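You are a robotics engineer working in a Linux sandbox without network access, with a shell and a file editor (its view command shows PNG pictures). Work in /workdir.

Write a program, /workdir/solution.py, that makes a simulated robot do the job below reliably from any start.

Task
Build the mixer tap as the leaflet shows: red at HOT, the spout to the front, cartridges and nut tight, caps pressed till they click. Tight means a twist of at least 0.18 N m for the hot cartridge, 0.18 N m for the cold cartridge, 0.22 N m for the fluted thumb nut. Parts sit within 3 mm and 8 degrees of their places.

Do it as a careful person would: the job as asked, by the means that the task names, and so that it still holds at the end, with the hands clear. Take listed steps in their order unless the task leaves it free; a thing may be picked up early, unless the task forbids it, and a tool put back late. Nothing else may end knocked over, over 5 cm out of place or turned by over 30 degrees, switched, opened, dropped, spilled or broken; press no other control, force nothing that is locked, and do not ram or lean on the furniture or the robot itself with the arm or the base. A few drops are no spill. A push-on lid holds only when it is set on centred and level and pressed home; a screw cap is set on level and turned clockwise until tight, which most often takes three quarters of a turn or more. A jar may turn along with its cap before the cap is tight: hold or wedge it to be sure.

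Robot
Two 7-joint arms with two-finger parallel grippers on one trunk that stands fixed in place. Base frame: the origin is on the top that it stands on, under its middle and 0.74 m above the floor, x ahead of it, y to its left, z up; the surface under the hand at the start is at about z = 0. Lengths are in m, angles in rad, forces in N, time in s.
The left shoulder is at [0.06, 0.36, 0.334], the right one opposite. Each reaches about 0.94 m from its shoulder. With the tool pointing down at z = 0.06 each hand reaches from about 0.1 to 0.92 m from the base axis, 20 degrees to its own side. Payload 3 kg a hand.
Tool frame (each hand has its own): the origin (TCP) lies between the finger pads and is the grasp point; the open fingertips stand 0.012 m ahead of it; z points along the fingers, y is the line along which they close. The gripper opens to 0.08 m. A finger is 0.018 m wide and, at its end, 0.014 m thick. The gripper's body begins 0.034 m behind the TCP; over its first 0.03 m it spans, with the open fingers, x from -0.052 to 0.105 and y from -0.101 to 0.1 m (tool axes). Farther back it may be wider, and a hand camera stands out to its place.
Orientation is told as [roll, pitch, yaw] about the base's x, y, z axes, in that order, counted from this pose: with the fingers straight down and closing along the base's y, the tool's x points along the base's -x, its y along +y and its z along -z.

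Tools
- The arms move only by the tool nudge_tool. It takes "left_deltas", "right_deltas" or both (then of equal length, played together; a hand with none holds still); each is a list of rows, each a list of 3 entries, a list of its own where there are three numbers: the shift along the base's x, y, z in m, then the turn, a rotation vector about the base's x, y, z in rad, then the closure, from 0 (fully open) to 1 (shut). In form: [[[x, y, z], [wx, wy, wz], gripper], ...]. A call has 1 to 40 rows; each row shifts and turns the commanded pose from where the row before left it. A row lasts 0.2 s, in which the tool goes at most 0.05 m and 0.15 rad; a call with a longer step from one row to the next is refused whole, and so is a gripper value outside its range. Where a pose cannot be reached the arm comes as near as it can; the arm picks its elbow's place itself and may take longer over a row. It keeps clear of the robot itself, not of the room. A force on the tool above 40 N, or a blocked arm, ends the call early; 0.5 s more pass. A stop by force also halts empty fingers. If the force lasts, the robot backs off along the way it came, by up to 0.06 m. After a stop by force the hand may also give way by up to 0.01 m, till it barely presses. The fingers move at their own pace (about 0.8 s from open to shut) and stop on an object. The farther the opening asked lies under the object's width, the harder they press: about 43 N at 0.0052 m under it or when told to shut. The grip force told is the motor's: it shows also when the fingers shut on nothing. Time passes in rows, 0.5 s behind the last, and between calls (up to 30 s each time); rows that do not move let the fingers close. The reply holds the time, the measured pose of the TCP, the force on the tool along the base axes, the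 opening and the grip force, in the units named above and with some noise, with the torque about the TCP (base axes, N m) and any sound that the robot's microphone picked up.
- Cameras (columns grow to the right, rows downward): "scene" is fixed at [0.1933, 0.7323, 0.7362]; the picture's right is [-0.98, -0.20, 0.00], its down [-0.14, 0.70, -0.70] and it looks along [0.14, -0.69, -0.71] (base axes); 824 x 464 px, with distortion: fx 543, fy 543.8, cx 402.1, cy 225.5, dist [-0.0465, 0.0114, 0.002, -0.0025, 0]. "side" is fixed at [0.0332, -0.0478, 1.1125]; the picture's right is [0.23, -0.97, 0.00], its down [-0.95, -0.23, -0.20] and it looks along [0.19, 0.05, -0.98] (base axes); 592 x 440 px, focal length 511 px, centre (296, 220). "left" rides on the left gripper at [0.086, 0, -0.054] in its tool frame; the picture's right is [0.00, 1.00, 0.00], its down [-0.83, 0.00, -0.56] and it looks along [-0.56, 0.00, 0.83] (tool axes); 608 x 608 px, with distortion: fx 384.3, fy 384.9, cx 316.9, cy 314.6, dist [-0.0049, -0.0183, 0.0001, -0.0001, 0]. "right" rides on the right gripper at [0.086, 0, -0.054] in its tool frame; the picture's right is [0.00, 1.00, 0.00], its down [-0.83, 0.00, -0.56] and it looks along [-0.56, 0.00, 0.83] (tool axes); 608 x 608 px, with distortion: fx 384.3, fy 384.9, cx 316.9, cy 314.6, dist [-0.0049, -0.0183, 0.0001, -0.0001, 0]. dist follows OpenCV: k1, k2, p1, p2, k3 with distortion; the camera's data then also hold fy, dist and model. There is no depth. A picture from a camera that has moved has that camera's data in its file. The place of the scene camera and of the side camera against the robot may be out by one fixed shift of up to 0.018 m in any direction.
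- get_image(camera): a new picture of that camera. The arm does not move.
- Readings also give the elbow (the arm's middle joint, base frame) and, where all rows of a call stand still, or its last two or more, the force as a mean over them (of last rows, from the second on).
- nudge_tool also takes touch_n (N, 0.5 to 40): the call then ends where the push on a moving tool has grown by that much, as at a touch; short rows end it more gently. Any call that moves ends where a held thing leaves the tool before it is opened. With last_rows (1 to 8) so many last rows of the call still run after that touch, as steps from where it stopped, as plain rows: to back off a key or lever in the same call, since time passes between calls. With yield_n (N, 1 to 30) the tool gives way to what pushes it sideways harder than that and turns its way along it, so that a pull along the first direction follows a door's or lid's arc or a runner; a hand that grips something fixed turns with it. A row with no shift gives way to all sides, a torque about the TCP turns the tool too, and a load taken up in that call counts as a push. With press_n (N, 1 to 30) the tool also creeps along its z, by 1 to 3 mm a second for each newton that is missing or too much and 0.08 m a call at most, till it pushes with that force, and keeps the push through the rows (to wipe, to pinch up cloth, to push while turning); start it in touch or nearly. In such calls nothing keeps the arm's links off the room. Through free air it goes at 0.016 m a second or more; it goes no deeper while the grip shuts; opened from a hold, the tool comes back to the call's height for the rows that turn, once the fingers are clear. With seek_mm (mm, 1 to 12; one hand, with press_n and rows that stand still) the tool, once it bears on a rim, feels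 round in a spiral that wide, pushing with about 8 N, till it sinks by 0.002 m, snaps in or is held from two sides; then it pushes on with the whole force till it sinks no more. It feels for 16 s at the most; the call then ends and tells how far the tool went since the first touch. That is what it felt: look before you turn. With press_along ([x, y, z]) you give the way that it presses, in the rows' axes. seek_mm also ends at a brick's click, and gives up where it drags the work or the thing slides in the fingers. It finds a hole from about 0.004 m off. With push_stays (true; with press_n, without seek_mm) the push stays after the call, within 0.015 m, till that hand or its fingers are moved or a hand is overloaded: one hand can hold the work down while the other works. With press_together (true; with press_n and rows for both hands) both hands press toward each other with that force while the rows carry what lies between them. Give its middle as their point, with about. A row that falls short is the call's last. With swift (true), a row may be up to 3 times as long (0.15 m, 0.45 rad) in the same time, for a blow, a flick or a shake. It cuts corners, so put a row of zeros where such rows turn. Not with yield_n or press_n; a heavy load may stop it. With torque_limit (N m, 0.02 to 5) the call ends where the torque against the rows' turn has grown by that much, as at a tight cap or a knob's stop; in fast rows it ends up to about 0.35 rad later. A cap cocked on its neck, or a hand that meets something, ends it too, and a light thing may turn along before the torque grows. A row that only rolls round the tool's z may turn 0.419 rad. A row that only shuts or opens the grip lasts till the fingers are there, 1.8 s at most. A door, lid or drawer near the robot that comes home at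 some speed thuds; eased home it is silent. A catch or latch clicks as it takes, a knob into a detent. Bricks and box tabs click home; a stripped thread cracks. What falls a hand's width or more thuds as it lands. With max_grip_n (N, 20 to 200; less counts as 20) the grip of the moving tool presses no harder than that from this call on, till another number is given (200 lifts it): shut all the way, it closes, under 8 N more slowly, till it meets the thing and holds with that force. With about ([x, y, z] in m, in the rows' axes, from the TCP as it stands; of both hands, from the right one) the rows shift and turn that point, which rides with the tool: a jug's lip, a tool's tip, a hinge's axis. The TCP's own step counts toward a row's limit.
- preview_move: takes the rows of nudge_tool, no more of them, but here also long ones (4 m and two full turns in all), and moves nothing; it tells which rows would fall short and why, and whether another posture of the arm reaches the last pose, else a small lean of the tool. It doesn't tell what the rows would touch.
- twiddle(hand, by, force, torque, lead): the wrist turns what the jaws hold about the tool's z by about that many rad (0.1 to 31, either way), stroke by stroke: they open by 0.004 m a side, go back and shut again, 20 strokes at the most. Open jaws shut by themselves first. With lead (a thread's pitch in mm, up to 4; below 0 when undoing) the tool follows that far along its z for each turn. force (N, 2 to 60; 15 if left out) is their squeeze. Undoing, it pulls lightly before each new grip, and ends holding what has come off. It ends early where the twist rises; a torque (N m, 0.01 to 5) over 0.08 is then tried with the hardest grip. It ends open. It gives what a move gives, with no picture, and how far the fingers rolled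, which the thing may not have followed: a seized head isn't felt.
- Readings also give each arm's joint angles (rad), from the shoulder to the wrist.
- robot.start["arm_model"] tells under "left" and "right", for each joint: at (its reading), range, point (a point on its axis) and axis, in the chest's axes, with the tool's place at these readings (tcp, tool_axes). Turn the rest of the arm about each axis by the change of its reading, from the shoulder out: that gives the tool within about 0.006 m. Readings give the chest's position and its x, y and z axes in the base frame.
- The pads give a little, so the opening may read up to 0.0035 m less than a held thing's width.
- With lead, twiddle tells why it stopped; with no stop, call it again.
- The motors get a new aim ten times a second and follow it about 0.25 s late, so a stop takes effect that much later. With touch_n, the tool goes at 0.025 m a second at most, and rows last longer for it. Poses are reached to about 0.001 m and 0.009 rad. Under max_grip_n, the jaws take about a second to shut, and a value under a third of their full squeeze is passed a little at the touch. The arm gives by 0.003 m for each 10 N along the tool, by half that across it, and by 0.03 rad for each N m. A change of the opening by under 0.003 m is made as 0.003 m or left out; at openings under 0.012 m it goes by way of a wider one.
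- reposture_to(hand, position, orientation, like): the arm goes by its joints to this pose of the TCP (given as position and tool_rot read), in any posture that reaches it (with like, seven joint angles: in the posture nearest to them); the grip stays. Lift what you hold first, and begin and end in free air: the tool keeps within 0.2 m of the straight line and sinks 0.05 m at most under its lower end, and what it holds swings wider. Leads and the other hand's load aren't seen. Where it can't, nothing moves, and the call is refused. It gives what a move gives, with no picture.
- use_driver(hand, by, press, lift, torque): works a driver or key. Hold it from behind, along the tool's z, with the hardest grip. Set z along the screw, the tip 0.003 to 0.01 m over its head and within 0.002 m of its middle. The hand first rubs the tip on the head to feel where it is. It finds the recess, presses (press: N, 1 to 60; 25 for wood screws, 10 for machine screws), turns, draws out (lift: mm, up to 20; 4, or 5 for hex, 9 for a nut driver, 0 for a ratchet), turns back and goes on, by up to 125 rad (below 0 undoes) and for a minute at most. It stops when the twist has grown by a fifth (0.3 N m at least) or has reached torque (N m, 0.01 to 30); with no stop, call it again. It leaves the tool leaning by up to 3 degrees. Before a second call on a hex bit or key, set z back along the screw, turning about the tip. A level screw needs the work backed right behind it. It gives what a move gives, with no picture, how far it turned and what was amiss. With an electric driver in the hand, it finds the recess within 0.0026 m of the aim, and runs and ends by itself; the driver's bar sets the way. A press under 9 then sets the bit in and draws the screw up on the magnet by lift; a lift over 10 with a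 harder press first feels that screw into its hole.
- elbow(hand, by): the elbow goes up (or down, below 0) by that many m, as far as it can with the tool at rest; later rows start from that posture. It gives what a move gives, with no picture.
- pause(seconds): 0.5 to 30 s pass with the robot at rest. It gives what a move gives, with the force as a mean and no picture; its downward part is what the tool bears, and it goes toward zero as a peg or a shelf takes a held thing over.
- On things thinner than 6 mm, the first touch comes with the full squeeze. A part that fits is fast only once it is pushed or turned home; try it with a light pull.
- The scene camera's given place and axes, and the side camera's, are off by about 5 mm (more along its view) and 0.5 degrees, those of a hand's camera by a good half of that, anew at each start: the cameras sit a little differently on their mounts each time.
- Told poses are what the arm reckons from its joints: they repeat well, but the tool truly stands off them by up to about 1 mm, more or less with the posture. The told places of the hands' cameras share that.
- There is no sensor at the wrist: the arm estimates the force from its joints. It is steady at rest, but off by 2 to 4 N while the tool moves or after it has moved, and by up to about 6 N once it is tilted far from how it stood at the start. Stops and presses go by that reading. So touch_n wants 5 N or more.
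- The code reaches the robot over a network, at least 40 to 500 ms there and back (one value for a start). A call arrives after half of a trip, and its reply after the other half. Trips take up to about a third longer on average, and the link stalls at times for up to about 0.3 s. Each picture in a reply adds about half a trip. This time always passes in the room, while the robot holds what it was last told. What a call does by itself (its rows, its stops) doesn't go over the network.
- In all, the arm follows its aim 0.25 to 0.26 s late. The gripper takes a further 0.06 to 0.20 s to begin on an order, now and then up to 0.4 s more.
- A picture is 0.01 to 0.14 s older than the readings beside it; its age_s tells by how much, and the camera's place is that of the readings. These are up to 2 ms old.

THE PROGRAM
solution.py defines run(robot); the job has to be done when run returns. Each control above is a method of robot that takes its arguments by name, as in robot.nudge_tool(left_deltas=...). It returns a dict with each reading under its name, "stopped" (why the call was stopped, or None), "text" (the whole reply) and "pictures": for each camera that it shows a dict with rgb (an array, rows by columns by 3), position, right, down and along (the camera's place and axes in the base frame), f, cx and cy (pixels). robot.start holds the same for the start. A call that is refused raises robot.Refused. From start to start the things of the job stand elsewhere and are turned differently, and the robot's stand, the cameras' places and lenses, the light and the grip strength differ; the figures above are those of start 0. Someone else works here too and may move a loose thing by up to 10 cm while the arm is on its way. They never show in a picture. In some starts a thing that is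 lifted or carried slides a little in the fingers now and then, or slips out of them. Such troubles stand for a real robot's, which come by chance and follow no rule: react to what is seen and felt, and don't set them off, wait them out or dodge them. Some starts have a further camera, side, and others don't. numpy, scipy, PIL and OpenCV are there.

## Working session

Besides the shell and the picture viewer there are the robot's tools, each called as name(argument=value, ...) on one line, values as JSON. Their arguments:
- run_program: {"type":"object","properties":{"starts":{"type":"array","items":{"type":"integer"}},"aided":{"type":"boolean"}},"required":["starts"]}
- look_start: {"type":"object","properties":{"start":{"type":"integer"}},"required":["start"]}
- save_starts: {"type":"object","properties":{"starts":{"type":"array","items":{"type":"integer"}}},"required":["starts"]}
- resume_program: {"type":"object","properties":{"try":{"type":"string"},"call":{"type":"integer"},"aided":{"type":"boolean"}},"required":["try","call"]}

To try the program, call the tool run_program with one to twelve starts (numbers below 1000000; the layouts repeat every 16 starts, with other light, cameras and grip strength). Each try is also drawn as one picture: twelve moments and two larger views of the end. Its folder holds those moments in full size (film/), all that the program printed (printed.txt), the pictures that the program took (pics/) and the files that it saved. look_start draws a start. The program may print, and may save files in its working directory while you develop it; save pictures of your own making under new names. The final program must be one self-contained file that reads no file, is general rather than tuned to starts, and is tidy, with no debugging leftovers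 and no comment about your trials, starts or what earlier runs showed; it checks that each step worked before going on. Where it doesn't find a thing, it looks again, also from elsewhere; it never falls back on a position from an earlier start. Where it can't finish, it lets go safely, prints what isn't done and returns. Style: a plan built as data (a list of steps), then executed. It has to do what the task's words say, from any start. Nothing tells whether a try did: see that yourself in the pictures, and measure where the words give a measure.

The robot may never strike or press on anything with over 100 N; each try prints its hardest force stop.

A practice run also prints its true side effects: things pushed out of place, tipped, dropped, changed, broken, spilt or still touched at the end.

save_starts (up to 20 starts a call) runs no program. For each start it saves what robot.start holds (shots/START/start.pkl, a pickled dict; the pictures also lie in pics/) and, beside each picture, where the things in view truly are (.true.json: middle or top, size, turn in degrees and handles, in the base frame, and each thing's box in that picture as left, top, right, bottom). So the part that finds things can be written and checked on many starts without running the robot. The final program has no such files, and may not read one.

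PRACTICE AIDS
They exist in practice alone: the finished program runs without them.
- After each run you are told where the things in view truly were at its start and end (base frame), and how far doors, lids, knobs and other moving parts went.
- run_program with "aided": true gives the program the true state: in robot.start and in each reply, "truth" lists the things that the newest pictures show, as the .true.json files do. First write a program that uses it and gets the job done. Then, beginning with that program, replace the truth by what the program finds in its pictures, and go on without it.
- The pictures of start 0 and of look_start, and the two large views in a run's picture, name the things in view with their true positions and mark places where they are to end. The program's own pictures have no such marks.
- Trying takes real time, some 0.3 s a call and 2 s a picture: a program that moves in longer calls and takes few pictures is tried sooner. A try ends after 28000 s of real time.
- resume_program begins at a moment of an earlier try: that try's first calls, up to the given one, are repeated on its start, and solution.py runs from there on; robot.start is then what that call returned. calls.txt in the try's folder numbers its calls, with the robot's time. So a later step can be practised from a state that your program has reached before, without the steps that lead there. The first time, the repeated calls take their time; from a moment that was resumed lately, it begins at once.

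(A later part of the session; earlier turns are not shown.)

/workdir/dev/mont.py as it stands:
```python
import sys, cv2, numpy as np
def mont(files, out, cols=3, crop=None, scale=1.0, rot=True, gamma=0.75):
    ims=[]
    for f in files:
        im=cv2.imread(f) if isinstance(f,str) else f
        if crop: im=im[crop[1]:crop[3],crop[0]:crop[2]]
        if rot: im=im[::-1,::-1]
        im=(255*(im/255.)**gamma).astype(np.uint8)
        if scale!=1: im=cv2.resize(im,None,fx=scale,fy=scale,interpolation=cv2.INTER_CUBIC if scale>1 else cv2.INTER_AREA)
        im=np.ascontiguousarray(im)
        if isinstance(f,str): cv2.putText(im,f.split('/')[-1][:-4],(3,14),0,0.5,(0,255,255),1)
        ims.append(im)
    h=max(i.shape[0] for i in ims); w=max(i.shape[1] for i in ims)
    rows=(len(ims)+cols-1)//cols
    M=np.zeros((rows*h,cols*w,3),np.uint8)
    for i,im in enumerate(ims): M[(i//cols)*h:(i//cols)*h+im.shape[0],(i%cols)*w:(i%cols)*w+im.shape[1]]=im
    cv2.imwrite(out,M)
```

```bash
cd /workdir; for r in 016 017 018 ; do echo == $r; cut -c1-260 runs/${r}_start0/printed.txt | head -36; sed -n '/^def run/,$p' runs/${r}_start0/solution.py | cut -c1-260; done
```

```text
== 016
press6       t273 [369.6, 46.8, 102.5] [-0.002, 0.004, -0.785] F [-0.3, 1.7, 5.8] T [-0.14, 0.14, -0.04] w 0.0297 43.3 
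   truth [('cross handle', [0.37, 0.047, 0.094], 180.0, 5, [0.083, 0.104])]
press10      t276 [369.9, 46.7, 100.9] [-0.002, -0.003, -0.785] F [1.3, 1.9, 9.0] T [-0.23, 0.17, 0.07] w 0.0297 42.9 
   truth [('cross handle', [0.37, 0.047, 0.092], 180.0, 5, [0.081, 0.102])]
press15      t278 [370.1, 46.6, 100.7] [0.0, -0.003, -0.785] F [0.0, 3.7, 14.6] T [-0.2, 0.18, 0.08] w 0.0297 42.9 
   truth [('cross handle', [0.37, 0.047, 0.092], 180.0, 5, [0.081, 0.102])]
press20      t281 [370.3, 46.0, 98.4] [0.002, -0.007, -0.782] F [-1.4, 4.6, 19.0] T [-0.23, 0.03, 0.15] w 0.0297 42.7 
   truth [('cross handle', [0.371, 0.047, 0.089], -180.0, 5, [0.079, 0.1])]
press28      t284 [370.3, 46.0, 98.0] [0.003, -0.005, -0.784] F [-4.5, 6.9, 27.9] T [-0.12, 0.07, 0.15] w 0.0297 42.9 
   truth [('cross handle', [0.371, 0.047, 0.089], -180.0, 5, [0.079, 0.099])]
left         t287 [369.5, 47.5, 158.4] [-0.004, 0.0, -0.782] F [0.3, 0.9, -0.7] T [-0.2, 0.12, 0.14] w 0.0396 0.1 
   truth [('cross handle', [0.37, 0.047, 0.089], -180.0, 3, [0.08, 0.098])]
located [461.3 307.7]
cap down     t296 [461.9, 307.5, 14.3] [0.0, 0.004, -0.302] F [-0.3, 0.6, 1.7] T [-0.23, -0.03, 0.06] w 0.0396 0.1 
grip         t297 [461.9, 307.6, 14.4] [0.0, 0.002, -0.302] F [-0.3, 0.7, 1.9] T [-0.23, -0.03, 0.05] w 0.0207 43.0 
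   truth [('index cap', [0.46, 0.309, 0.006], -88.0, 0, [0.0, 0.012])]
lift         t299 [461.2, 307.3, 44.3] [0.0, 0.002, -0.302] F [0.5, 0.6, -1.0] T [-0.31, 0.14, -0.14] w 0.0207 42.6 
   truth [('index cap', [0.368, 0.049, 0.111], -115.0, 0, [0.105, 0.117])]
touch        t306 [369.2, 46.3, 111.0] [0.0, -0.003, -0.784] F [-0.8, 1.6, 2.9] T [-0.21, -0.04, 0.08] w 0.0207 42.9 ["stopped in row 8 (left hand): the force on the tool changed by as much as was asked; the commanded pose now lies on the row's line, as far al
   truth [('index cap', [0.368, 0.048, 0.103], -115.0, 0, [0.097, 0.109])]
press6       t308 [369.1, 46.4, 110.8] [0.0, -0.003, -0.784] F [-1.4, 0.7, 5.6] T [-0.28, 0.0, 0.06] w 0.0207 43.1 
   truth [('index cap', [0.368, 0.048, 0.102], -115.0, 0, [0.096, 0.108])]
press10      t311 [369.5, 46.6, 110.5] [-0.002, -0.005, -0.784] F [-2.4, 1.2, 11.1] T [-0.28, 0.03, 0.07] w 0.0207 43.0 
   truth [('index cap', [0.369, 0.048, 0.102], -115.0, 0, [0.096, 0.108])]
press15      t314 [369.9, 46.6, 110.1] [0.002, -0.007, -0.784] F [-1.8, 3.0, 15.8] T [-0.26, -0.01, 0.06] w 0.0207 43.0 
   truth [('index cap', [0.369, 0.048, 0.102], -115.0, 1, [0.095, 0.108])]
press20      t316 [370.0, 46.5, 110.0] [0.002, -0.007, -0.784] F [-2.6, 3.7, 18.5] T [-0.23, 0.01, 0.06] w 0.0207 43.1 
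   truth [('index cap', [0.369, 0.048, 0.101], -115.0, 1, [0.095, 0.108])]
press28      t319 [370.5, 46.0, 107.0] [0.0, -0.009, -0.784] F [-3.9, 3.2, 26.5] T [-0.16, 0.22, 0.04] w 0.0207 43.1 
   truth [('index cap', [0.37, 0.048, 0.099], -115.0, 0, [0.092, 0.105])]
left         t322 [368.7, 47.6, 157.9] [-0.002, -0.002, -0.783] F [0.9, 0.9, -1.5] T [-0.2, 0.15, -0.04] w 0.0399 0.1 
   truth [('index cap', [0.37, 0.048, 0.099], -115.0, 0, [0.093, 0.105])]
def run(robot):
    d = Man2(robot,chains(ST0)); h='left'; H=np.array([0.36899,0.0474]); d.g[h]=1
    for f in (6,10,15,20,28):
        d.press(h,f,8); d.tr(h,'handle_p')
    d.leave(h,'handle',0.04)
    d.pick(h,'cap',[0.46,0.308],0.0138,-0.3,0.04)
    d.put(h,'cap',H,0.12,0.095,-np.pi/4)
    for f in (6,10,15,20,28):
        d.press(h,f,8); d.tr(h,'cap_p')
    d.leave(h,'cap',0.04)
== 017
[0.369  0.0476 0.1196] [(' bush', [0.37, 0.048, 0.083], -60.0, 0), ('andle', [0.369, 0.048, 0.112], -180.0, 0)]
0 [369.3  47.5 105.3] [-0.1, 0.8, 1.1] [(' bush', [0.37, 0.048, 0.083], -60.0, 0), ('andle', [0.369, 0.048, 0.098], -180.0, 0)] []
1 [369.3  47.5 104.2] [0.1, 0.9, 0.7] [(' bush', [0.37, 0.048, 0.083], -60.0, 0), ('andle', [0.369, 0.048, 0.097], -180.0, 0)] []
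2 [369.3  47.3 103.2] [0.2, 1.5, 0.3] [(' bush', [0.37, 0.048, 0.083], -60.0, 0), ('andle', [0.369, 0.048, 0.096], -180.0, 0)] []
3 [369.3  47.3 103.2] [0.2, 1.5, 0.3] [(' bush', [0.37, 0.048, 0.083], -60.0, 0), ('andle', [0.369, 0.048, 0.096], -180.0, 0)] []
4 [369.   47.5 101.3] [0.3, 2.4, 0.8] [(' bush', [0.37, 0.048, 0.083], -60.0, 0), ('andle', [0.369, 0.048, 0.094], -180.0, 0)] []
5 [369.   47.5 101.3] [-0.3, 2.8, 3.8] [(' bush', [0.37, 0.047, 0.083], -60.0, 0), ('andle', [0.369, 0.048, 0.094], -180.0, 0)] []
6 [369.1  47.4 101.3] [-1.2, 3.8, 6.6] [(' bush', [0.37, 0.047, 0.083], -60.0, 0), ('andle', [0.369, 0.048, 0.094], -180.0, 0)] []
7 [369.4  47.1 100.9] [-0.7, 3.6, 7.6] [(' bush', [0.37, 0.047, 0.083], -60.0, 0), ('andle', [0.37, 0.048, 0.094], -180.0, 0)] []
8 [370.1  46.9 100. ] [-0.7, 3.5, 8.8] [(' bush', [0.37, 0.047, 0.083], -60.0, 0), ('andle', [0.37, 0.047, 0.093], -180.0, 0)] []
9 [370.2  46.9 100. ] [-0.5, 3.5, 8.8] [(' bush', [0.37, 0.047, 0.083], -60.0, 0), ('andle', [0.37, 0.047, 0.093], -180.0, 0)] []
10 [370.1  47.  100. ] [0.7, 3.0, 11.1] [(' bush', [0.37, 0.047, 0.083], -60.0, 0), ('andle', [0.37, 0.048, 0.093], -180.0, 0)] []
11 [370.1  47.   99.9] [0.2, 3.6, 13.4] [(' bush', [0.37, 0.047, 0.083], -60.0, 0), ('andle', [0.37, 0.047, 0.092], -180.0, 0)] []
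12 [370.1  46.9  99.8] [-0.2, 4.2, 15.7] [(' bush', [0.37, 0.047, 0.083], -60.0, 0), ('andle', [0.37, 0.047, 0.092], -180.0, 0)] []
13 [370.2  46.5  98.6] [0.2, 4.1, 15.5] [(' bush', [0.37, 0.047, 0.083], -60.0, 0), ('andle', [0.37, 0.047, 0.091], -180.0, 0)] []
14 [370.2  46.4  97.8] [-0.3, 3.7, 16.7] [(' bush', [0.37, 0.047, 0.083], -60.0, 0), ('andle', [0.37, 0.047, 0.09], -180.0, 0)] []
15 [370.3  46.2  97.4] [-0.8, 3.7, 17.5] [(' bush', [0.37, 0.047, 0.083], -60.0, 0), ('andle', [0.371, 0.047, 0.09], -180.0, 0)] []
16 [370.5  45.9  96.3] [-1.7, 3.0, 18.2] [(' bush', [0.37, 0.047, 0.083], -60.0, 0), ('andle', [0.371, 0.047, 0.089], -180.0, 0)] []
17 [370.5  46.1  95.5] [-2.3, 1.1, 18.6] [(' bush', [0.37, 0.047, 0.083], -60.0, 0), ('andle', [0.371, 0.047, 0.088], -180.0, 1)] []
18 [370.5  46.1  95.4] [-2.5, 1.6, 20.6] [(' bush', [0.37, 0.047, 0.083], -60.0, 0), ('andle', [0.371, 0.047, 0.088], -180.0, 1)] []
19 [370.5  46.1  94.4] [-2.6, 1.4, 20.9] [(' bush', [0.37, 0.047, 0.083], -60.0, 0), ('andle', [0.371, 0.047, 0.087], -180.0, 0)] []
left         t305 [368.7, 47.7, 151.4] [0.0, -0.006, -0.782] F [0.1, 0.5, -0.9] T [-0.02, -0.01, 0.15] w 0.0399 0.0 
   truth [('cross handle', [0.37, 0.047, 0.087], -180.0, 0, [0.08, 0.094])]
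def run(robot):
    d = Man2(robot,chains(ST0)); h='left'; H=np.array([0.36899,0.0474]); d.g[h]=1
    def tt():
        p=d.snap(h,'x'); return [(t['name'][-5:],t['centre'],t['yaw'],t['tilt']) for t in p['truth'] if abs(t['centre'][1]-0.048)<0.01 and t['name'][-4:] in ('bush','ndle')]
    print(d.pos(h),tt())
    d.go(h,z=0.106,step=0.004)
    for i in range(20):
        d.rows(h,[((0,0,-0.001),(0,0,0))]+[((0,0,0),(0,0,0))]*2); r=d.last; print(i,(d.pos(h)*1000).round(1),r[h+'_force'],tt(),[l for l in r['text'].split('\n') if 'sound' in l or 'stop' in l])
    d.c[h]=d.pos(h); d.leave(h,'handle',0.04)
== 018
0 [370.1  46.4  96.3] [-2.9, 6.4, 26.9] [('andle', 0.087, 5)] []
1 [370.3  46.4  95.8] [-4.2, 7.1, 29.9] [('andle', 0.087, 5)] []
2 [370.3  46.4  95.2] [-4.3, 7.1, 30.0] [('andle', 0.086, 5)] []
3 [370.4  46.1  94.8] [-4.3, 7.1, 30.6] [('andle', 0.086, 5)] []
4 [370.4  46.2  93.8] [-4.9, 7.4, 32.8] [('andle', 0.085, 5)] []
5 [370.4  46.1  93.6] [-5.3, 7.9, 33.8] [('andle', 0.085, 4)] []
left         t315 [369.5, 47.2, 156.6] [0.0, 0.002, -0.782] F [1.1, -0.1, -2.4] T [-0.02, 0.16, -0.04] w 0.0405 0.1 
   truth [('cross handle', [0.37, 0.047, 0.085], -180.0, 4, [0.075, 0.095])]
located [461.1 307.8]
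cap down     t324 [461.2, 307.7, 14.1] [-0.002, 0.002, -0.299] F [1.2, 0.3, 1.3] T [-0.18, 0.23, 0.04] w 0.0405 0.1 
grip         t326 [461.2, 307.7, 14.1] [-0.002, 0.002, -0.299] F [1.3, 0.4, 1.4] T [-0.19, 0.23, 0.04] w 0.0207 43.1 
   truth [('index cap', [0.46, 0.309, 0.006], -88.0, 0, [0.0, 0.012])]
lift         t327 [461.1, 308.0, 44.1] [-0.002, 0.002, -0.299] F [-0.3, 0.8, -2.0] T [-0.19, 0.13, 0.16] w 0.0207 43.1 
0 [369.1  47.5 112.2] [0.8, 0.7, 1.2] [('andle', 0.085, 4), ('x cap', 0.104, 0)] []
1 [369.   47.4 111.1] [1.0, 0.8, 1.4] [('andle', 0.085, 4), ('x cap', 0.103, 0)] []
2 [369.2  47.4 110.1] [1.4, 0.4, 1.6] [('andle', 0.085, 4), ('x cap', 0.102, 1)] []
3 [369.5  47.3 109.7] [2.6, 0.0, 3.5] [('andle', 0.085, 4), ('x cap', 0.102, 1)] []
4 [369.6  47.3 109.6] [1.7, 0.3, 4.7] [('andle', 0.085, 4), ('x cap', 0.102, 1)] []
5 [369.9  47.1 107.6] [3.9, -0.3, 2.0] [('andle', 0.085, 4), ('x cap', 0.1, 1)] []
6 [369.6  47.  106.7] [5.5, 0.9, 2.8] [('andle', 0.085, 4), ('x cap', 0.099, 1)] []
7 [369.6  47.1 106.6] [5.3, -0.2, 6.3] [('andle', 0.085, 3), ('x cap', 0.099, 1)] []
8 [369.6  47.2 106.5] [5.4, -0.1, 6.3] [('andle', 0.085, 3), ('x cap', 0.099, 1)] []
9 [369.7  47.  106.5] [4.6, 0.8, 9.4] [('andle', 0.085, 2), ('x cap', 0.099, 1)] []
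10 [369.7  47.  106.4] [3.9, 1.0, 11.8] [('andle', 0.085, 2), ('x cap', 0.099, 1)] []
11 [369.8  46.9 106.4] [3.2, 1.7, 14.5] [('andle', 0.085, 1), ('x cap', 0.099, 1)] []
12 [369.8  46.8 106.3] [2.5, 2.3, 17.3] [('andle', 0.085, 1), ('x cap', 0.099, 1)] []
13 [369.9  46.6 106.3] [1.8, 3.0, 20.1] [('andle', 0.085, 1), ('x cap', 0.098, 1)] []
14 [370.1  46.5 106.2] [1.1, 3.9, 22.8] [('andle', 0.085, 1), ('x cap', 0.098, 0)] []
15 [370.4  46.2 106.4] [0.7, 4.4, 24.7] [('andle', 0.085, 1), ('x cap', 0.098, 0)] []
16 [370.3  46.8 105.3] [-0.4, 6.9, 26.7] [('andle', 0.085, 0), ('x cap', 0.098, 0)] []
17 [370.4  46.7 105.3] [-1.2, 5.3, 29.0] [('andle', 0.085, 0), ('x cap', 0.098, 0)] []
18 [370.4  46.7 105.3] [-2.1, 6.5, 31.9] [('andle', 0.085, 0), ('x cap', 0.098, 0)] []
19 [370.4  46.7 105.1] [-3.1, 6.8, 33.4] [('andle', 0.085, 1), ('x cap', 0.098, 1)] []
left         t368 [368.6, 47.6, 143.0] [0.0, -0.002, -0.785] F [0.5, 0.9, -1.3] T [-0.21, 0.1, -0.02] w 0.0396 0.1 
   truth [('index cap', [0.37, 0.048, 0.098], -117.0, 0, [0.092, 0.104])]
def run(robot):
    d = Man2(robot,chains(ST0)); h='left'; H=np.array([0.36899,0.0474]); d.g[h]=1
    def tt():
        p=d.snap(h,'x'); return [(t['name'][-5:],t['centre'][2],t['tilt']) for t in p['truth'] if abs(t['centre'][1]-0.048)<0.01 and t['name'][-4:] in (' cap','ndle')]
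    def steps(n):
      for i in range(n):
        d.rows(h,[((0,0,-0.001),(0,0,0))]+[((0,0,0),(0,0,0))]*2); r=d.last; print(i,(d.pos(h)*1000).round(1),r[h+'_force'],tt(),[l for l in r['text'].split('\n') if 'sound' in l or 'stop' in l])
        if r[h+'_force'][2]>33: break
    steps(12)
    d.c[h]=d.pos(h); d.c[h][:2]=H; d.c[h][2]-=0.01; d.leave(h,'handle',0.04); d.c[h]=d.pos(h)
    d.pick(h,'cap',[0.46,0.308],0.0138,-0.3,0.04)
    d.rp(h,[*H,0.16],-np.pi/4); d.go(h,z=0.113,step=0.02)
    steps(24)
    d.leave(h,'cap',0.04)
```

```bash
cd /workdir; for r in 019 020 ; do echo == $r; cut -c1-200 runs/${r}_start0/printed.txt | head -50; sed -n '/^def run/,$p' runs/${r}_start0/solution.py | cut -c1-260; done; cut -c1-300 runs/015_start0/printed.txt | grep -v '^located' | head -44
```

```text
== 019
0 [369.2  47.  111.6] [1.0, 1.2, 0.7] [('andle', 0.085, 4), ('x cap', 0.104, 0)] ["left joints allow a turn about the tool's z of: [4.363, -2.094]"]
1 [369.2  47.  110.2] [0.3, 0.8, 1.6]  ["left joints allow a turn about the tool's z of: [4.363, -2.094]"]
2 [369.5  46.9 109.7] [1.6, 0.6, 2.9]  ["left joints allow a turn about the tool's z of: [4.363, -2.094]"]
3 [369.8  47.3 109.3] [0.8, -0.4, 5.8] [('andle', 0.085, 4), ('x cap', 0.101, 0)] ["left joints allow a turn about the tool's z of: [4.363, -2.094]"]
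4 [369.6  46.9 106.7] [4.5, 1.6, 3.8]  ["left joints allow a turn about the tool's z of: [4.363, -2.094]"]
5 [369.7  47.  106.7] [4.4, 0.4, 5.9]  ["left joints allow a turn about the tool's z of: [4.363, -2.094]"]
6 [369.7  46.9 106.6] [3.0, 1.2, 11.2] [('andle', 0.085, 2), ('x cap', 0.099, 0)] ["left joints allow a turn about the tool's z of: [4.363, -2.094]"]
7 [369.8  46.8 106.5] [2.3, 1.9, 14.0]  ["left joints allow a turn about the tool's z of: [4.363, -2.094]"]
8 [369.9  46.6 106.5] [1.0, 3.1, 19.2]  ["left joints allow a turn about the tool's z of: [4.363, -2.094]"]
9 [370.1  46.4 106.4] [0.3, 4.1, 22.2] [('andle', 0.085, 1), ('x cap', 0.098, 0)] ["left joints allow a turn about the tool's z of: [4.363, -2.094]"]
10 [370.5  46.4 106.3] [-1.3, 5.9, 27.0]  ["left joints allow a turn about the tool's z of: [4.363, -2.094]"]
11 [370.3  47.  105.4] [-2.6, 7.3, 28.0]  ["left joints allow a turn about the tool's z of: [4.363, -2.094]", 'heard: snap']
12 [370.3  47.  105.4] [-2.8, 7.2, 31.6] [('andle', 0.085, 0), ('x cap', 0.098, 0)] ["left joints allow a turn about the tool's z of: [4.363, -2.094]"]
13 [370.4  46.9 105.3] [-3.9, 7.4, 34.7]  ["left joints allow a turn about the tool's z of: [4.363, -2.094]"]
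14 [370.4  46.9 105.3] [1.5, 0.9, 1.1]  ["left joints allow a turn about the tool's z of: [4.363, -2.094]", 'stops so far: 1, the hardest at 46 N', 'stopped in row 3 (left hand): the force on the tool
15 [370.4  46.9 105.4] [-0.3, 2.6, 6.1] [('andle', 0.084, 0), ('x cap', 0.098, 0)] ["left joints allow a turn about the tool's z of: [4.363, -2.094]", 'stops so far: 1, the hardest at 46 N']
16 [370.4  46.9 105.4] [-1.1, 3.3, 8.6]  ["left joints allow a turn about the tool's z of: [4.363, -2.094]", 'stops so far: 1, the hardest at 46 N']
17 [370.4  46.8 105.4] [-2.6, 4.8, 14.2]  ["left joints allow a turn about the tool's z of: [4.363, -2.094]", 'stops so far: 1, the hardest at 46 N']
18 [370.4  46.8 105.4] [-3.6, 5.6, 17.0] [('andle', 0.084, 0), ('x cap', 0.098, 0)] ["left joints allow a turn about the tool's z of: [4.363, -2.094]", 'stops so far: 1, the hardest at 46 N']
19 [370.5  46.8 105.3] [-4.9, 7.1, 22.3]  ["left joints allow a turn about the tool's z of: [4.363, -2.094]", 'stops so far: 1, the hardest at 46 N']
20 [370.5  46.8 105.3] [-5.5, 7.7, 24.8]  ["left joints allow a turn about the tool's z of: [4.363, -2.094]", 'stops so far: 1, the hardest at 46 N']
21 [370.5  46.8 105.3] [-7.3, 9.4, 30.5] [('andle', 0.084, 0), ('x cap', 0.098, 0)] ["left joints allow a turn about the tool's z of: [4.363, -2.094]", 'stops so far: 1, the hardest at 46 N']
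22 [370.4  46.8 105.3] [-8.4, 10.5, 33.6]  ["left joints allow a turn about the tool's z of: [4.363, -2.094]", 'stops so far: 1, the hardest at 46 N']
23 [370.4  46.9 105.4] [1.1, 1.8, 1.9]  ["left joints allow a turn about the tool's z of: [4.363, -2.094]", 'stops so far: 2, the hardest at 46 N', 'stopped in row 3 (left hand): the force on the tool
time_s: 366.5
left_position: [0.3704, 0.0469, 0.1054]
left_tool_rot: [-0.002, -0.005, -0.784]
left_force: [1.1, 1.8, 1.9]
left_mean force: [-9.64, 11.74, 37.37]
left_ft_torque: [-0.29, 0.13, 0.19]
left_width: 0.0207
left_grip_force: 43.4
left_joint angles: [0.517, 0.152, 0.255, 2.599, -0.098, 0.391, 0.075]
left_elbow: [0.1599, 0.2789, 0.634]
right_position: [0.4006, -0.5498, 0.3496]
right_tool_rot: [0.0, -0.002, -0.499]
right_force: [-0.5, 1.8, -0.8]
right_mean force: [-0.83, 1.86, -0.77]
right_ft_torque: [-0.16, -0.16, 0.13]
right_width: 0.0801
right_grip_force: 0.1
right_joint angles: [-0.524, -0.501, 0.014, 2.525, 0.007, 1.115, -0.016]
right_elbow: [-0.0082, -0.319, 0.651]
left joints allow a turn about the tool's z of: [4.363, -2.094]
chest position: [0.0001, -0.0001, 0.3339]
chest axes: [[1.0, 0.0, 0.0], [0.0, 1.0, 0.0], [0.0, 0.0, 1.0]]
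stops so far: 2, the hardest at 46 N
stopped in row 3 (left hand): the force on the tool passed its limit at 43 N (the readings are from after the stop); the commanded pose is now the measured one
['stopped', 'text', 'time_s', 'left_position', 'left_tool_rot', 'left_force', 'left_mean force', 'left_ft_torque', 'left_width', 'left_grip_force', 'left_joint angles', 'left_elbow', 'right_position',
back         t368 [370.6, 46.6, 117.2] [-0.002, -0.005, -0.784] F [0.5, 1.7, -1.1] T [-0.24, 0.08, -0.12] w 0.0204 42.5 ['heard: pop', 'stops so far: 2, the hardest at 46 N']
def run(robot):
    d = Man2(robot,chains(ST0)); h='left'; H=np.array([0.36899,0.0474]); d.g[h]=1
    def tt():
        p=d.snap(h,'x'); return [(t['name'][-5:],t['centre'][2],t['tilt']) for t in p['truth'] if abs(t['centre'][1]-0.048)<0.01 and t['name'][-4:] in (' cap','ndle')]
    def steps(n,m=36):
      for i in range(n):
        d.rows(h,[((0,0,-0.0015),(0,0,0))]+[((0,0,0),(0,0,0))]*2); r=d.last; print(i,(d.pos(h)*1000).round(1),r[h+'_force'],tt() if i%3==0 else '',[l for l in r['text'].split('\n') if not l.startswith(('left_','right_','chest','time'))])
        if r[h+'_force'][2]>m: break
    steps(24); print(d.last['text']); print(list(d.last))
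    d.rows(h,[((0,0,0.003),(0,0,0))]*4); d.sh(h,'back'); print(tt())
    d.rows(h,[((0,0,0.002),(0,0,0))]*2); d.sh(h,'pull'); print(tt())
    d.rows(h,[((0,0,0.002),(0,0,0))]*2); d.sh(h,'pull'); print(tt())
    d.rows(h,[((0,0,0.002),(0,0,0))]*2); d.sh(h,'pull'); print(tt())
== 020
0 [369.3  47.4 104.4] [1.0, 0.9, 1.2] [-0.18, 0.3, 0.08] [(' bush', 0.083, -60.0, 0), ('andle', 0.097, -180.0, 0)]
dn [369.   47.6 102.2] [1.0, 1.2, 0.8] [-0.14, 0.2, -0.01] [(' bush', 0.084, -60.0, 0), ('andle', 0.095, -180.0, 0)]
dn [369.2  47.4 101.9] [0.4, 2.3, 5.0] [-0.24, 0.22, 0.03] [(' bush', 0.083, -60.0, 0), ('andle', 0.094, -180.0, 0)]
dn [369.9  46.9 101.4] [-0.6, 2.3, 7.6] [-0.23, 0.13, 0.02] [(' bush', 0.083, -60.0, 0), ('andle', 0.094, -180.0, 0)]
rot [369.6  46.6 100.7] [0.6, 3.3, 8.1] [-0.18, 0.18, 0.13] 
rot [369.9  47.  100.7] [0.3, 2.2, 5.7] [-0.37, 0.19, 0.0] [(' bush', 0.083, -55.0, 0), ('andle', 0.093, -172.0, 1)]
rot [369.5  46.7 100.7] [0.5, 1.7, 5.7] [-0.35, 0.18, 0.03] 
rot [370.   46.6 100.7] [-0.4, 2.1, 4.1] [-0.37, 0.03, -0.01] [(' bush', 0.083, -47.0, 0), ('andle', 0.093, -164.0, 0)]
rot [369.5  46.9 100.7] [1.4, 1.5, 5.3] [-0.17, -0.05, 0.08] 
rot [369.8  46.7 100.6] [1.0, 0.6, 5.0] [-0.21, 0.1, -0.06] [(' bush', 0.083, -39.0, 0), ('andle', 0.093, -156.0, 1)]
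rot [369.6  46.8 100.6] [1.2, 0.4, 4.9] [-0.31, 0.25, 0.03] 
rot [370.1  46.9 100.6] [0.5, 1.2, 4.6] [-0.44, 0.1, 0.16] [(' bush', 0.083, -31.0, 0), ('andle', 0.093, -148.0, 0)]
dn [370.1  46.6 100.1] [1.2, 1.4, 8.4] [-0.33, 0.08, 0.14] [(' bush', 0.083, -31.0, 0), ('andle', 0.093, -148.0, 1)]
dn [370.1  46.5 100. ] [0.4, 2.3, 12.0] [-0.31, 0.1, 0.14] [(' bush', 0.083, -31.0, 0), ('andle', 0.093, -148.0, 1)]
rot [370.2  46.2  99.6] [-0.3, 3.9, 11.4] [-0.27, 0.01, 0.05] 
rot [369.7  45.9  99.7] [0.1, 3.5, 12.5] [-0.18, 0.32, 0.12] [(' bush', 0.083, -37.0, 0), ('andle', 0.092, -156.0, 1)]
rot [370.   46.1  99.6] [-0.8, 3.0, 11.1] [-0.3, 0.08, 0.09] 
rot [369.8  45.9  99.5] [-1.4, 2.1, 11.9] [-0.24, 0.17, 0.18] [(' bush', 0.083, -44.0, 1), ('andle', 0.092, -164.0, 0)]
rot [369.9  46.   99.4] [-1.8, 2.5, 11.8] [-0.2, 0.28, 0.14] 
rot [369.9  46.   99.4] [-0.1, 3.0, 12.7] [-0.24, 0.06, 0.16] [(' bush', 0.083, -52.0, 0), ('andle', 0.092, -172.0, 0)]
rot [369.7  46.   99.3] [0.7, 3.1, 12.7] [-0.16, 0.38, 0.1] 
rot [370.1  46.   99.2] [-2.1, 2.0, 12.3] [-0.23, 0.1, 0.1] [(' bush', 0.083, -58.0, 0), ('andle', 0.092, -180.0, 0)]
dn [370.1  46.2  99.1] [-0.9, 2.9, 14.5] [-0.21, 0.08, 0.09] [(' bush', 0.083, -58.0, 0), ('andle', 0.092, -180.0, 1)]
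dn [370.2  46.1  97.4] [-1.6, 4.1, 16.5] [-0.24, 0.06, 0.05] [(' bush', 0.083, -58.0, 0), ('andle', 0.09, -180.0, 1)]
dn [370.6  45.9  95.7] [-1.9, 4.6, 18.6] [-0.16, 0.09, 0.1] [(' bush', 0.083, -58.0, 0), ('andle', 0.088, -180.0, 1)]
rot [370.5  46.   95.3] [-1.2, 4.5, 16.8] [-0.3, 0.05, 0.15] 
rot [370.6  46.   94.6] [-0.8, 4.6, 14.3] [-0.4, 0.03, 0.14] [(' bush', 0.083, -57.0, 0), ('andle', 0.087, -172.0, 0)]
rot [370.7  46.2  94.4] [-1.6, 3.4, 15.3] [-0.17, 0.05, -0.08] 
rot [370.7  46.2  94.1] [-1.0, 4.3, 14.5] [-0.14, 0.13, 0.11] [(' bush', 0.083, -52.0, 0), ('andle', 0.087, -164.0, 0)]
up [370.6  46.2  93.8] [0.0, 3.0, 10.1] [-0.17, 0.09, 0.1] 
up [370.3  46.2  93.8] [0.6, 1.6, 5.0] [-0.19, 0.05, 0.14] [(' bush', 0.083, -52.0, 0), ('andle', 0.087, -164.0, 0)]
up [369.7  46.7  94. ] [3.0, 0.4, 0.6] [-0.18, 0.03, 0.13] 
up [369.7  46.9  95.7] [2.2, -0.5, -0.4] [-0.09, 0.06, 0.02] [(' bush', 0.085, -52.0, 0), ('andle', 0.088, -164.0, 0)]
up [369.7  46.9  97.4] [3.4, 1.0, -0.9] [-0.03, -0.03, -0.06] 
up [369.6  46.8  99.9] [1.3, 0.5, -0.5] [-0.07, 0.02, -0.03] [(' bush', 0.089, -51.0, 0), ('andle', 0.092, -164.0, 0)]
up [369.7  47.1 101.6] [0.5, 0.4, -1.5] [-0.16, -0.05, -0.04] 
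def run(robot):
    d = Man2(robot,chains(ST0)); h='left'; H=np.array([0.36899,0.0474]); d.g[h]=1
    def tt():
        p=d.snap(h,'x'); return [(t['name'][-5:],t['centre'][2],t['yaw'],t['tilt']) for t in p['truth'] if abs(t['centre'][1]-0.048)<0.01 and t['name'][-4:] in ('bush','ndle')]
    def st(tag,v,w=(0,0,0),t=1):
        d.rows(h,[(np.array(v)*1e-3,w)]+[((0,0,0),(0,0,0))]*2); r=d.last; print(tag,(d.pos(h)*1000).round(1),r[h+'_force'],r[h+'_ft_torque'],tt() if t else '')
    d.go(h,z=0.104,step=0.004); st('0',(0,0,0))
    for i in range(3): st('dn',(0,0,-2))
    for i in range(8): st('rot',(0,0,0),(0,0,0.07),i%2)
    for i in range(2): st('dn',(0,0,-2))
    for i in range(8): st('rot',(0,0,0),(0,0,-0.07),i%2)
    for i in range(3): st('dn',(0,0,-2))
    for i in range(4): st('rot',(0,0,0),(0,0,0.07),i%2)
    for i in range(7): st('up',(0,0,2),t=i%2)
bell down    t207 [419.0, 200.5, 43.0] [0.004, -0.002, -0.302] F [1.1, 0.4, 0.2] T [-0.18, 0.01, 0.04] w 0.0594 0.1 
grip         t209 [419.0, 200.5, 42.5] [0.004, -0.002, -0.302] F [1.1, 0.9, -0.8] T [-0.27, 0.14, -0.01] w 0.0393 43.3 
   truth [('bell shroud', [0.418, 0.202, 0.022], -146.0, 0, [0.0, 0.044])]
lift         t211 [418.8, 201.0, 72.6] [0.004, -0.002, -0.302] F [1.7, 1.4, -0.9] T [-0.29, 0.29, -0.02] w 0.0393 43.0 
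   truth [('bell shroud', [0.368, 0.048, 0.109], 180.0, 0, [0.088, 0.131])]
touch        t222 [369.6, 47.0, 76.4] [-0.002, 0.0, -0.895] F [0.6, 0.9, 0.8] T [-0.31, 0.11, 0.06] w 0.0393 42.7 ["stopped in row 29 (left hand): the force on the tool changed by as much as was asked; the commanded pose now lies on the row's line, as far along as the tool got"]
   truth [('bell shroud', [0.369, 0.048, 0.056], 180.0, 0, [0.034, 0.077])]
left         t225 [368.8, 46.8, 159.7] [-0.002, 0.0, -0.895] F [0.8, 2.0, -1.8] T [-0.3, 0.2, 0.23] w 0.0555 0.1 
   truth [('bell shroud', [0.369, 0.048, 0.056], 180.0, 0, [0.034, 0.077])]
bush down    t235 [290.8, -217.9, 13.7] [-0.002, 0.0, -0.901] F [0.8, 0.6, 1.9] T [-0.14, 0.23, 0.18] w 0.0354 0.0 
grip         t236 [290.8, -217.8, 13.6] [-0.002, 0.0, -0.901] F [1.0, 1.0, 2.2] T [-0.15, 0.22, 0.16] w 0.0141 42.6 
   truth [('spindle bush', [0.291, -0.217, 0.006], -59.0, 0, [0.0, 0.013])]
lift         t238 [290.6, -217.8, 44.2] [-0.002, 0.0, -0.901] F [0.7, -0.3, -0.9] T [-0.19, 0.22, 0.07] w 0.0141 43.1 
   truth [('spindle bush', [0.369, 0.048, 0.112], -60.0, 0, [0.106, 0.118])]
touch        t248 [369.8, 46.5, 90.8] [0.002, 0.002, -0.904] F [1.7, 1.7, 2.0] T [-0.19, 0.13, 0.17] w 0.0141 42.4 ["stopped in row 18 (left hand): the force on the tool changed by as much as was asked; the commanded pose now lies on the row's line, as far along as the tool got"]
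   truth [('spindle bush', [0.37, 0.048, 0.083], -60.0, 0, [0.077, 0.089])]
left         t250 [368.7, 47.5, 159.8] [0.002, 0.002, -0.904] F [1.0, 0.9, -0.5] T [-0.2, 0.2, 0.04] w 0.0249 0.0 
   truth [('spindle bush', [0.37, 0.048, 0.083], -60.0, 0, [0.077, 0.09])]
handle down  t260 [456.4, 97.7, 14.4] [0.0, 0.003, -0.593] F [-0.1, 0.6, 0.1] T [-0.17, 0.1, 0.07] w 0.042 0.1 
grip         t262 [456.5, 97.8, 14.5] [0.0, 0.003, -0.593] F [-0.2, 0.6, 0.5] T [-0.15, 0.09, 0.07] w 0.03 42.9 
   truth [('cross handle', [0.456, 0.099, 0.007], -169.0, 0, [0.0, 0.014])]
lift         t264 [455.8, 97.8, 43.9] [0.0, 0.003, -0.591] F [0.5, 0.4, -2.5] T [-0.23, 0.13, 0.19] w 0.03 42.9 
   truth [('cross handle', [0.369, 0.048, 0.112], -180.0, 0, [0.105, 0.119])]
touch        t271 [369.4, 47.4, 97.7] [0.0, 0.004, -0.785] F [-0.5, 1.6, 1.5] T [-0.18, 0.01, 0.08] w 0.03 43.2 ["stopped in row 14 (left hand): the force on the tool changed by as much as was asked; the commanded pose now lies on the row's line, as far along as the tool got"]
   truth [('cross handle', [0.37, 0.048, 0.09], -180.0, 0, [0.083, 0.097])]
left         t274 [368.7, 47.3, 160.5] [0.0, 0.002, -0.785] F [0.8, 1.8, -1.8] T [-0.37, 0.0, 0.05] w 0.0399 0.1 
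   truth [('cross handle', [0.37, 0.048, 0.09], -180.0, 0, [0.083, 0.097])]
cap down     t283 [461.2, 307.4, 14.5] [0.001, 0.0, -0.302] F [0.9, 0.9, 1.0] T [-0.1, 0.11, 0.21] w 0.0399 0.0 
grip         t285 [461.0, 307.4, 14.4] [0.001, 0.0, -0.302] F [0.9, 0.9, 1.1] T [-0.11, 0.11, 0.21] w 0.0207 42.8 
   truth [('index cap', [0.46, 0.308, 0.006], -88.0, 0, [0.0, 0.012])]
lift         t286 [460.8, 307.1, 44.0] [0.001, 0.0, -0.302] F [0.5, 1.0, -0.5] T [-0.18, 0.08, 0.04] w 0.0207 42.8 
   truth [('index cap', [0.369, 0.048, 0.111], -115.0, 0, [0.105, 0.117])]
touch        t293 [369.2, 47.2, 111.5] [-0.002, 0.0, -0.785] F [0.2, 0.6, 2.0] T [-0.27, 0.18, 0.05] w 0.0207 43.3 ["stopped in row 6 (left hand): the force on the tool changed by as much as was asked; the commanded pose now lies on the row's line, as far along as the tool got"]
   truth [('index cap', [0.369, 0.048, 0.103], -115.0, 0, [0.097, 0.109])]
press8       t295 [369.7, 47.0, 111.3] [-0.002, 0.0, -0.785] F [-1.1, 2.6, 8.4] T [-0.32, 0.27, 0.07] w 0.0207 42.9 
   truth [('index cap', [0.369, 0.048, 0.103], -118.0, 6, [0.095, 0.111])]
press14      t297 [369.9, 46.4, 110.8] [0.0, -0.003, -0.786] F [0.1, 2.0, 13.0] T [-0.26, 0.28, 0.03] w 0.0207 42.7 
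   truth [('index cap', [0.37, 0.048, 0.103], -117.0, 4, [0.096, 0.11])]
press20      t299 [370.4, 46.0, 108.6] [0.0, -0.005, -0.786] F [-1.3, 3.6, 18.3] T [-0.14, 0.23, 0.0] w 0.0207 42.9 
   truth [('index cap', [0.37, 0.047, 0.101], -117.0, 4, [0.094, 0.107])]
press28      t301 [370.7, 46.2, 106.2] [0.0, -0.003, -0.786] F [-4.1, 6.4, 26.2] T [-0.12, 0.22, 0.01] w 0.0207 43.4 
   truth [('index cap', [0.37, 0.047, 0.098], -118.0, 3, [0.092, 0.105])]
left         t305 [368.4, 47.1, 157.9] [0.0, -0.005, -0.786] F [0.5, 0.7, -0.7] T [-0.29, -0.02, 0.01] w 0.0396 0.0 
   truth [('index cap', [0.37, 0.048, 0.099], -117.0, 1, [0.093, 0.105])]
```

```bash
cd /workdir; python -c "
import sys; sys.path.insert(0,'dev')
from mont import mont
f=['runs/011_start0/'+n+'.png' for n in ['01seal_pre','03seal_hover','05seal_done']]+['runs/012_start0/'+n+'.png' for n in ['01cart_pre','04cart_hover','06cart_done']]+['runs/015_start0/'+n+'.png' for n in ['01bell_pre','03bell_hover','05bell_done','06bush_pre','08bush_hover','10bush_done','11handle_pre','13handle_hover','15handle_done','16cap_pre','18cap_hover','24cap_done']]
mont(f,'tmp/m.png',cols=6,crop=(130,200,500,570),scale=0.85)
"
```

```text
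(no output)
```

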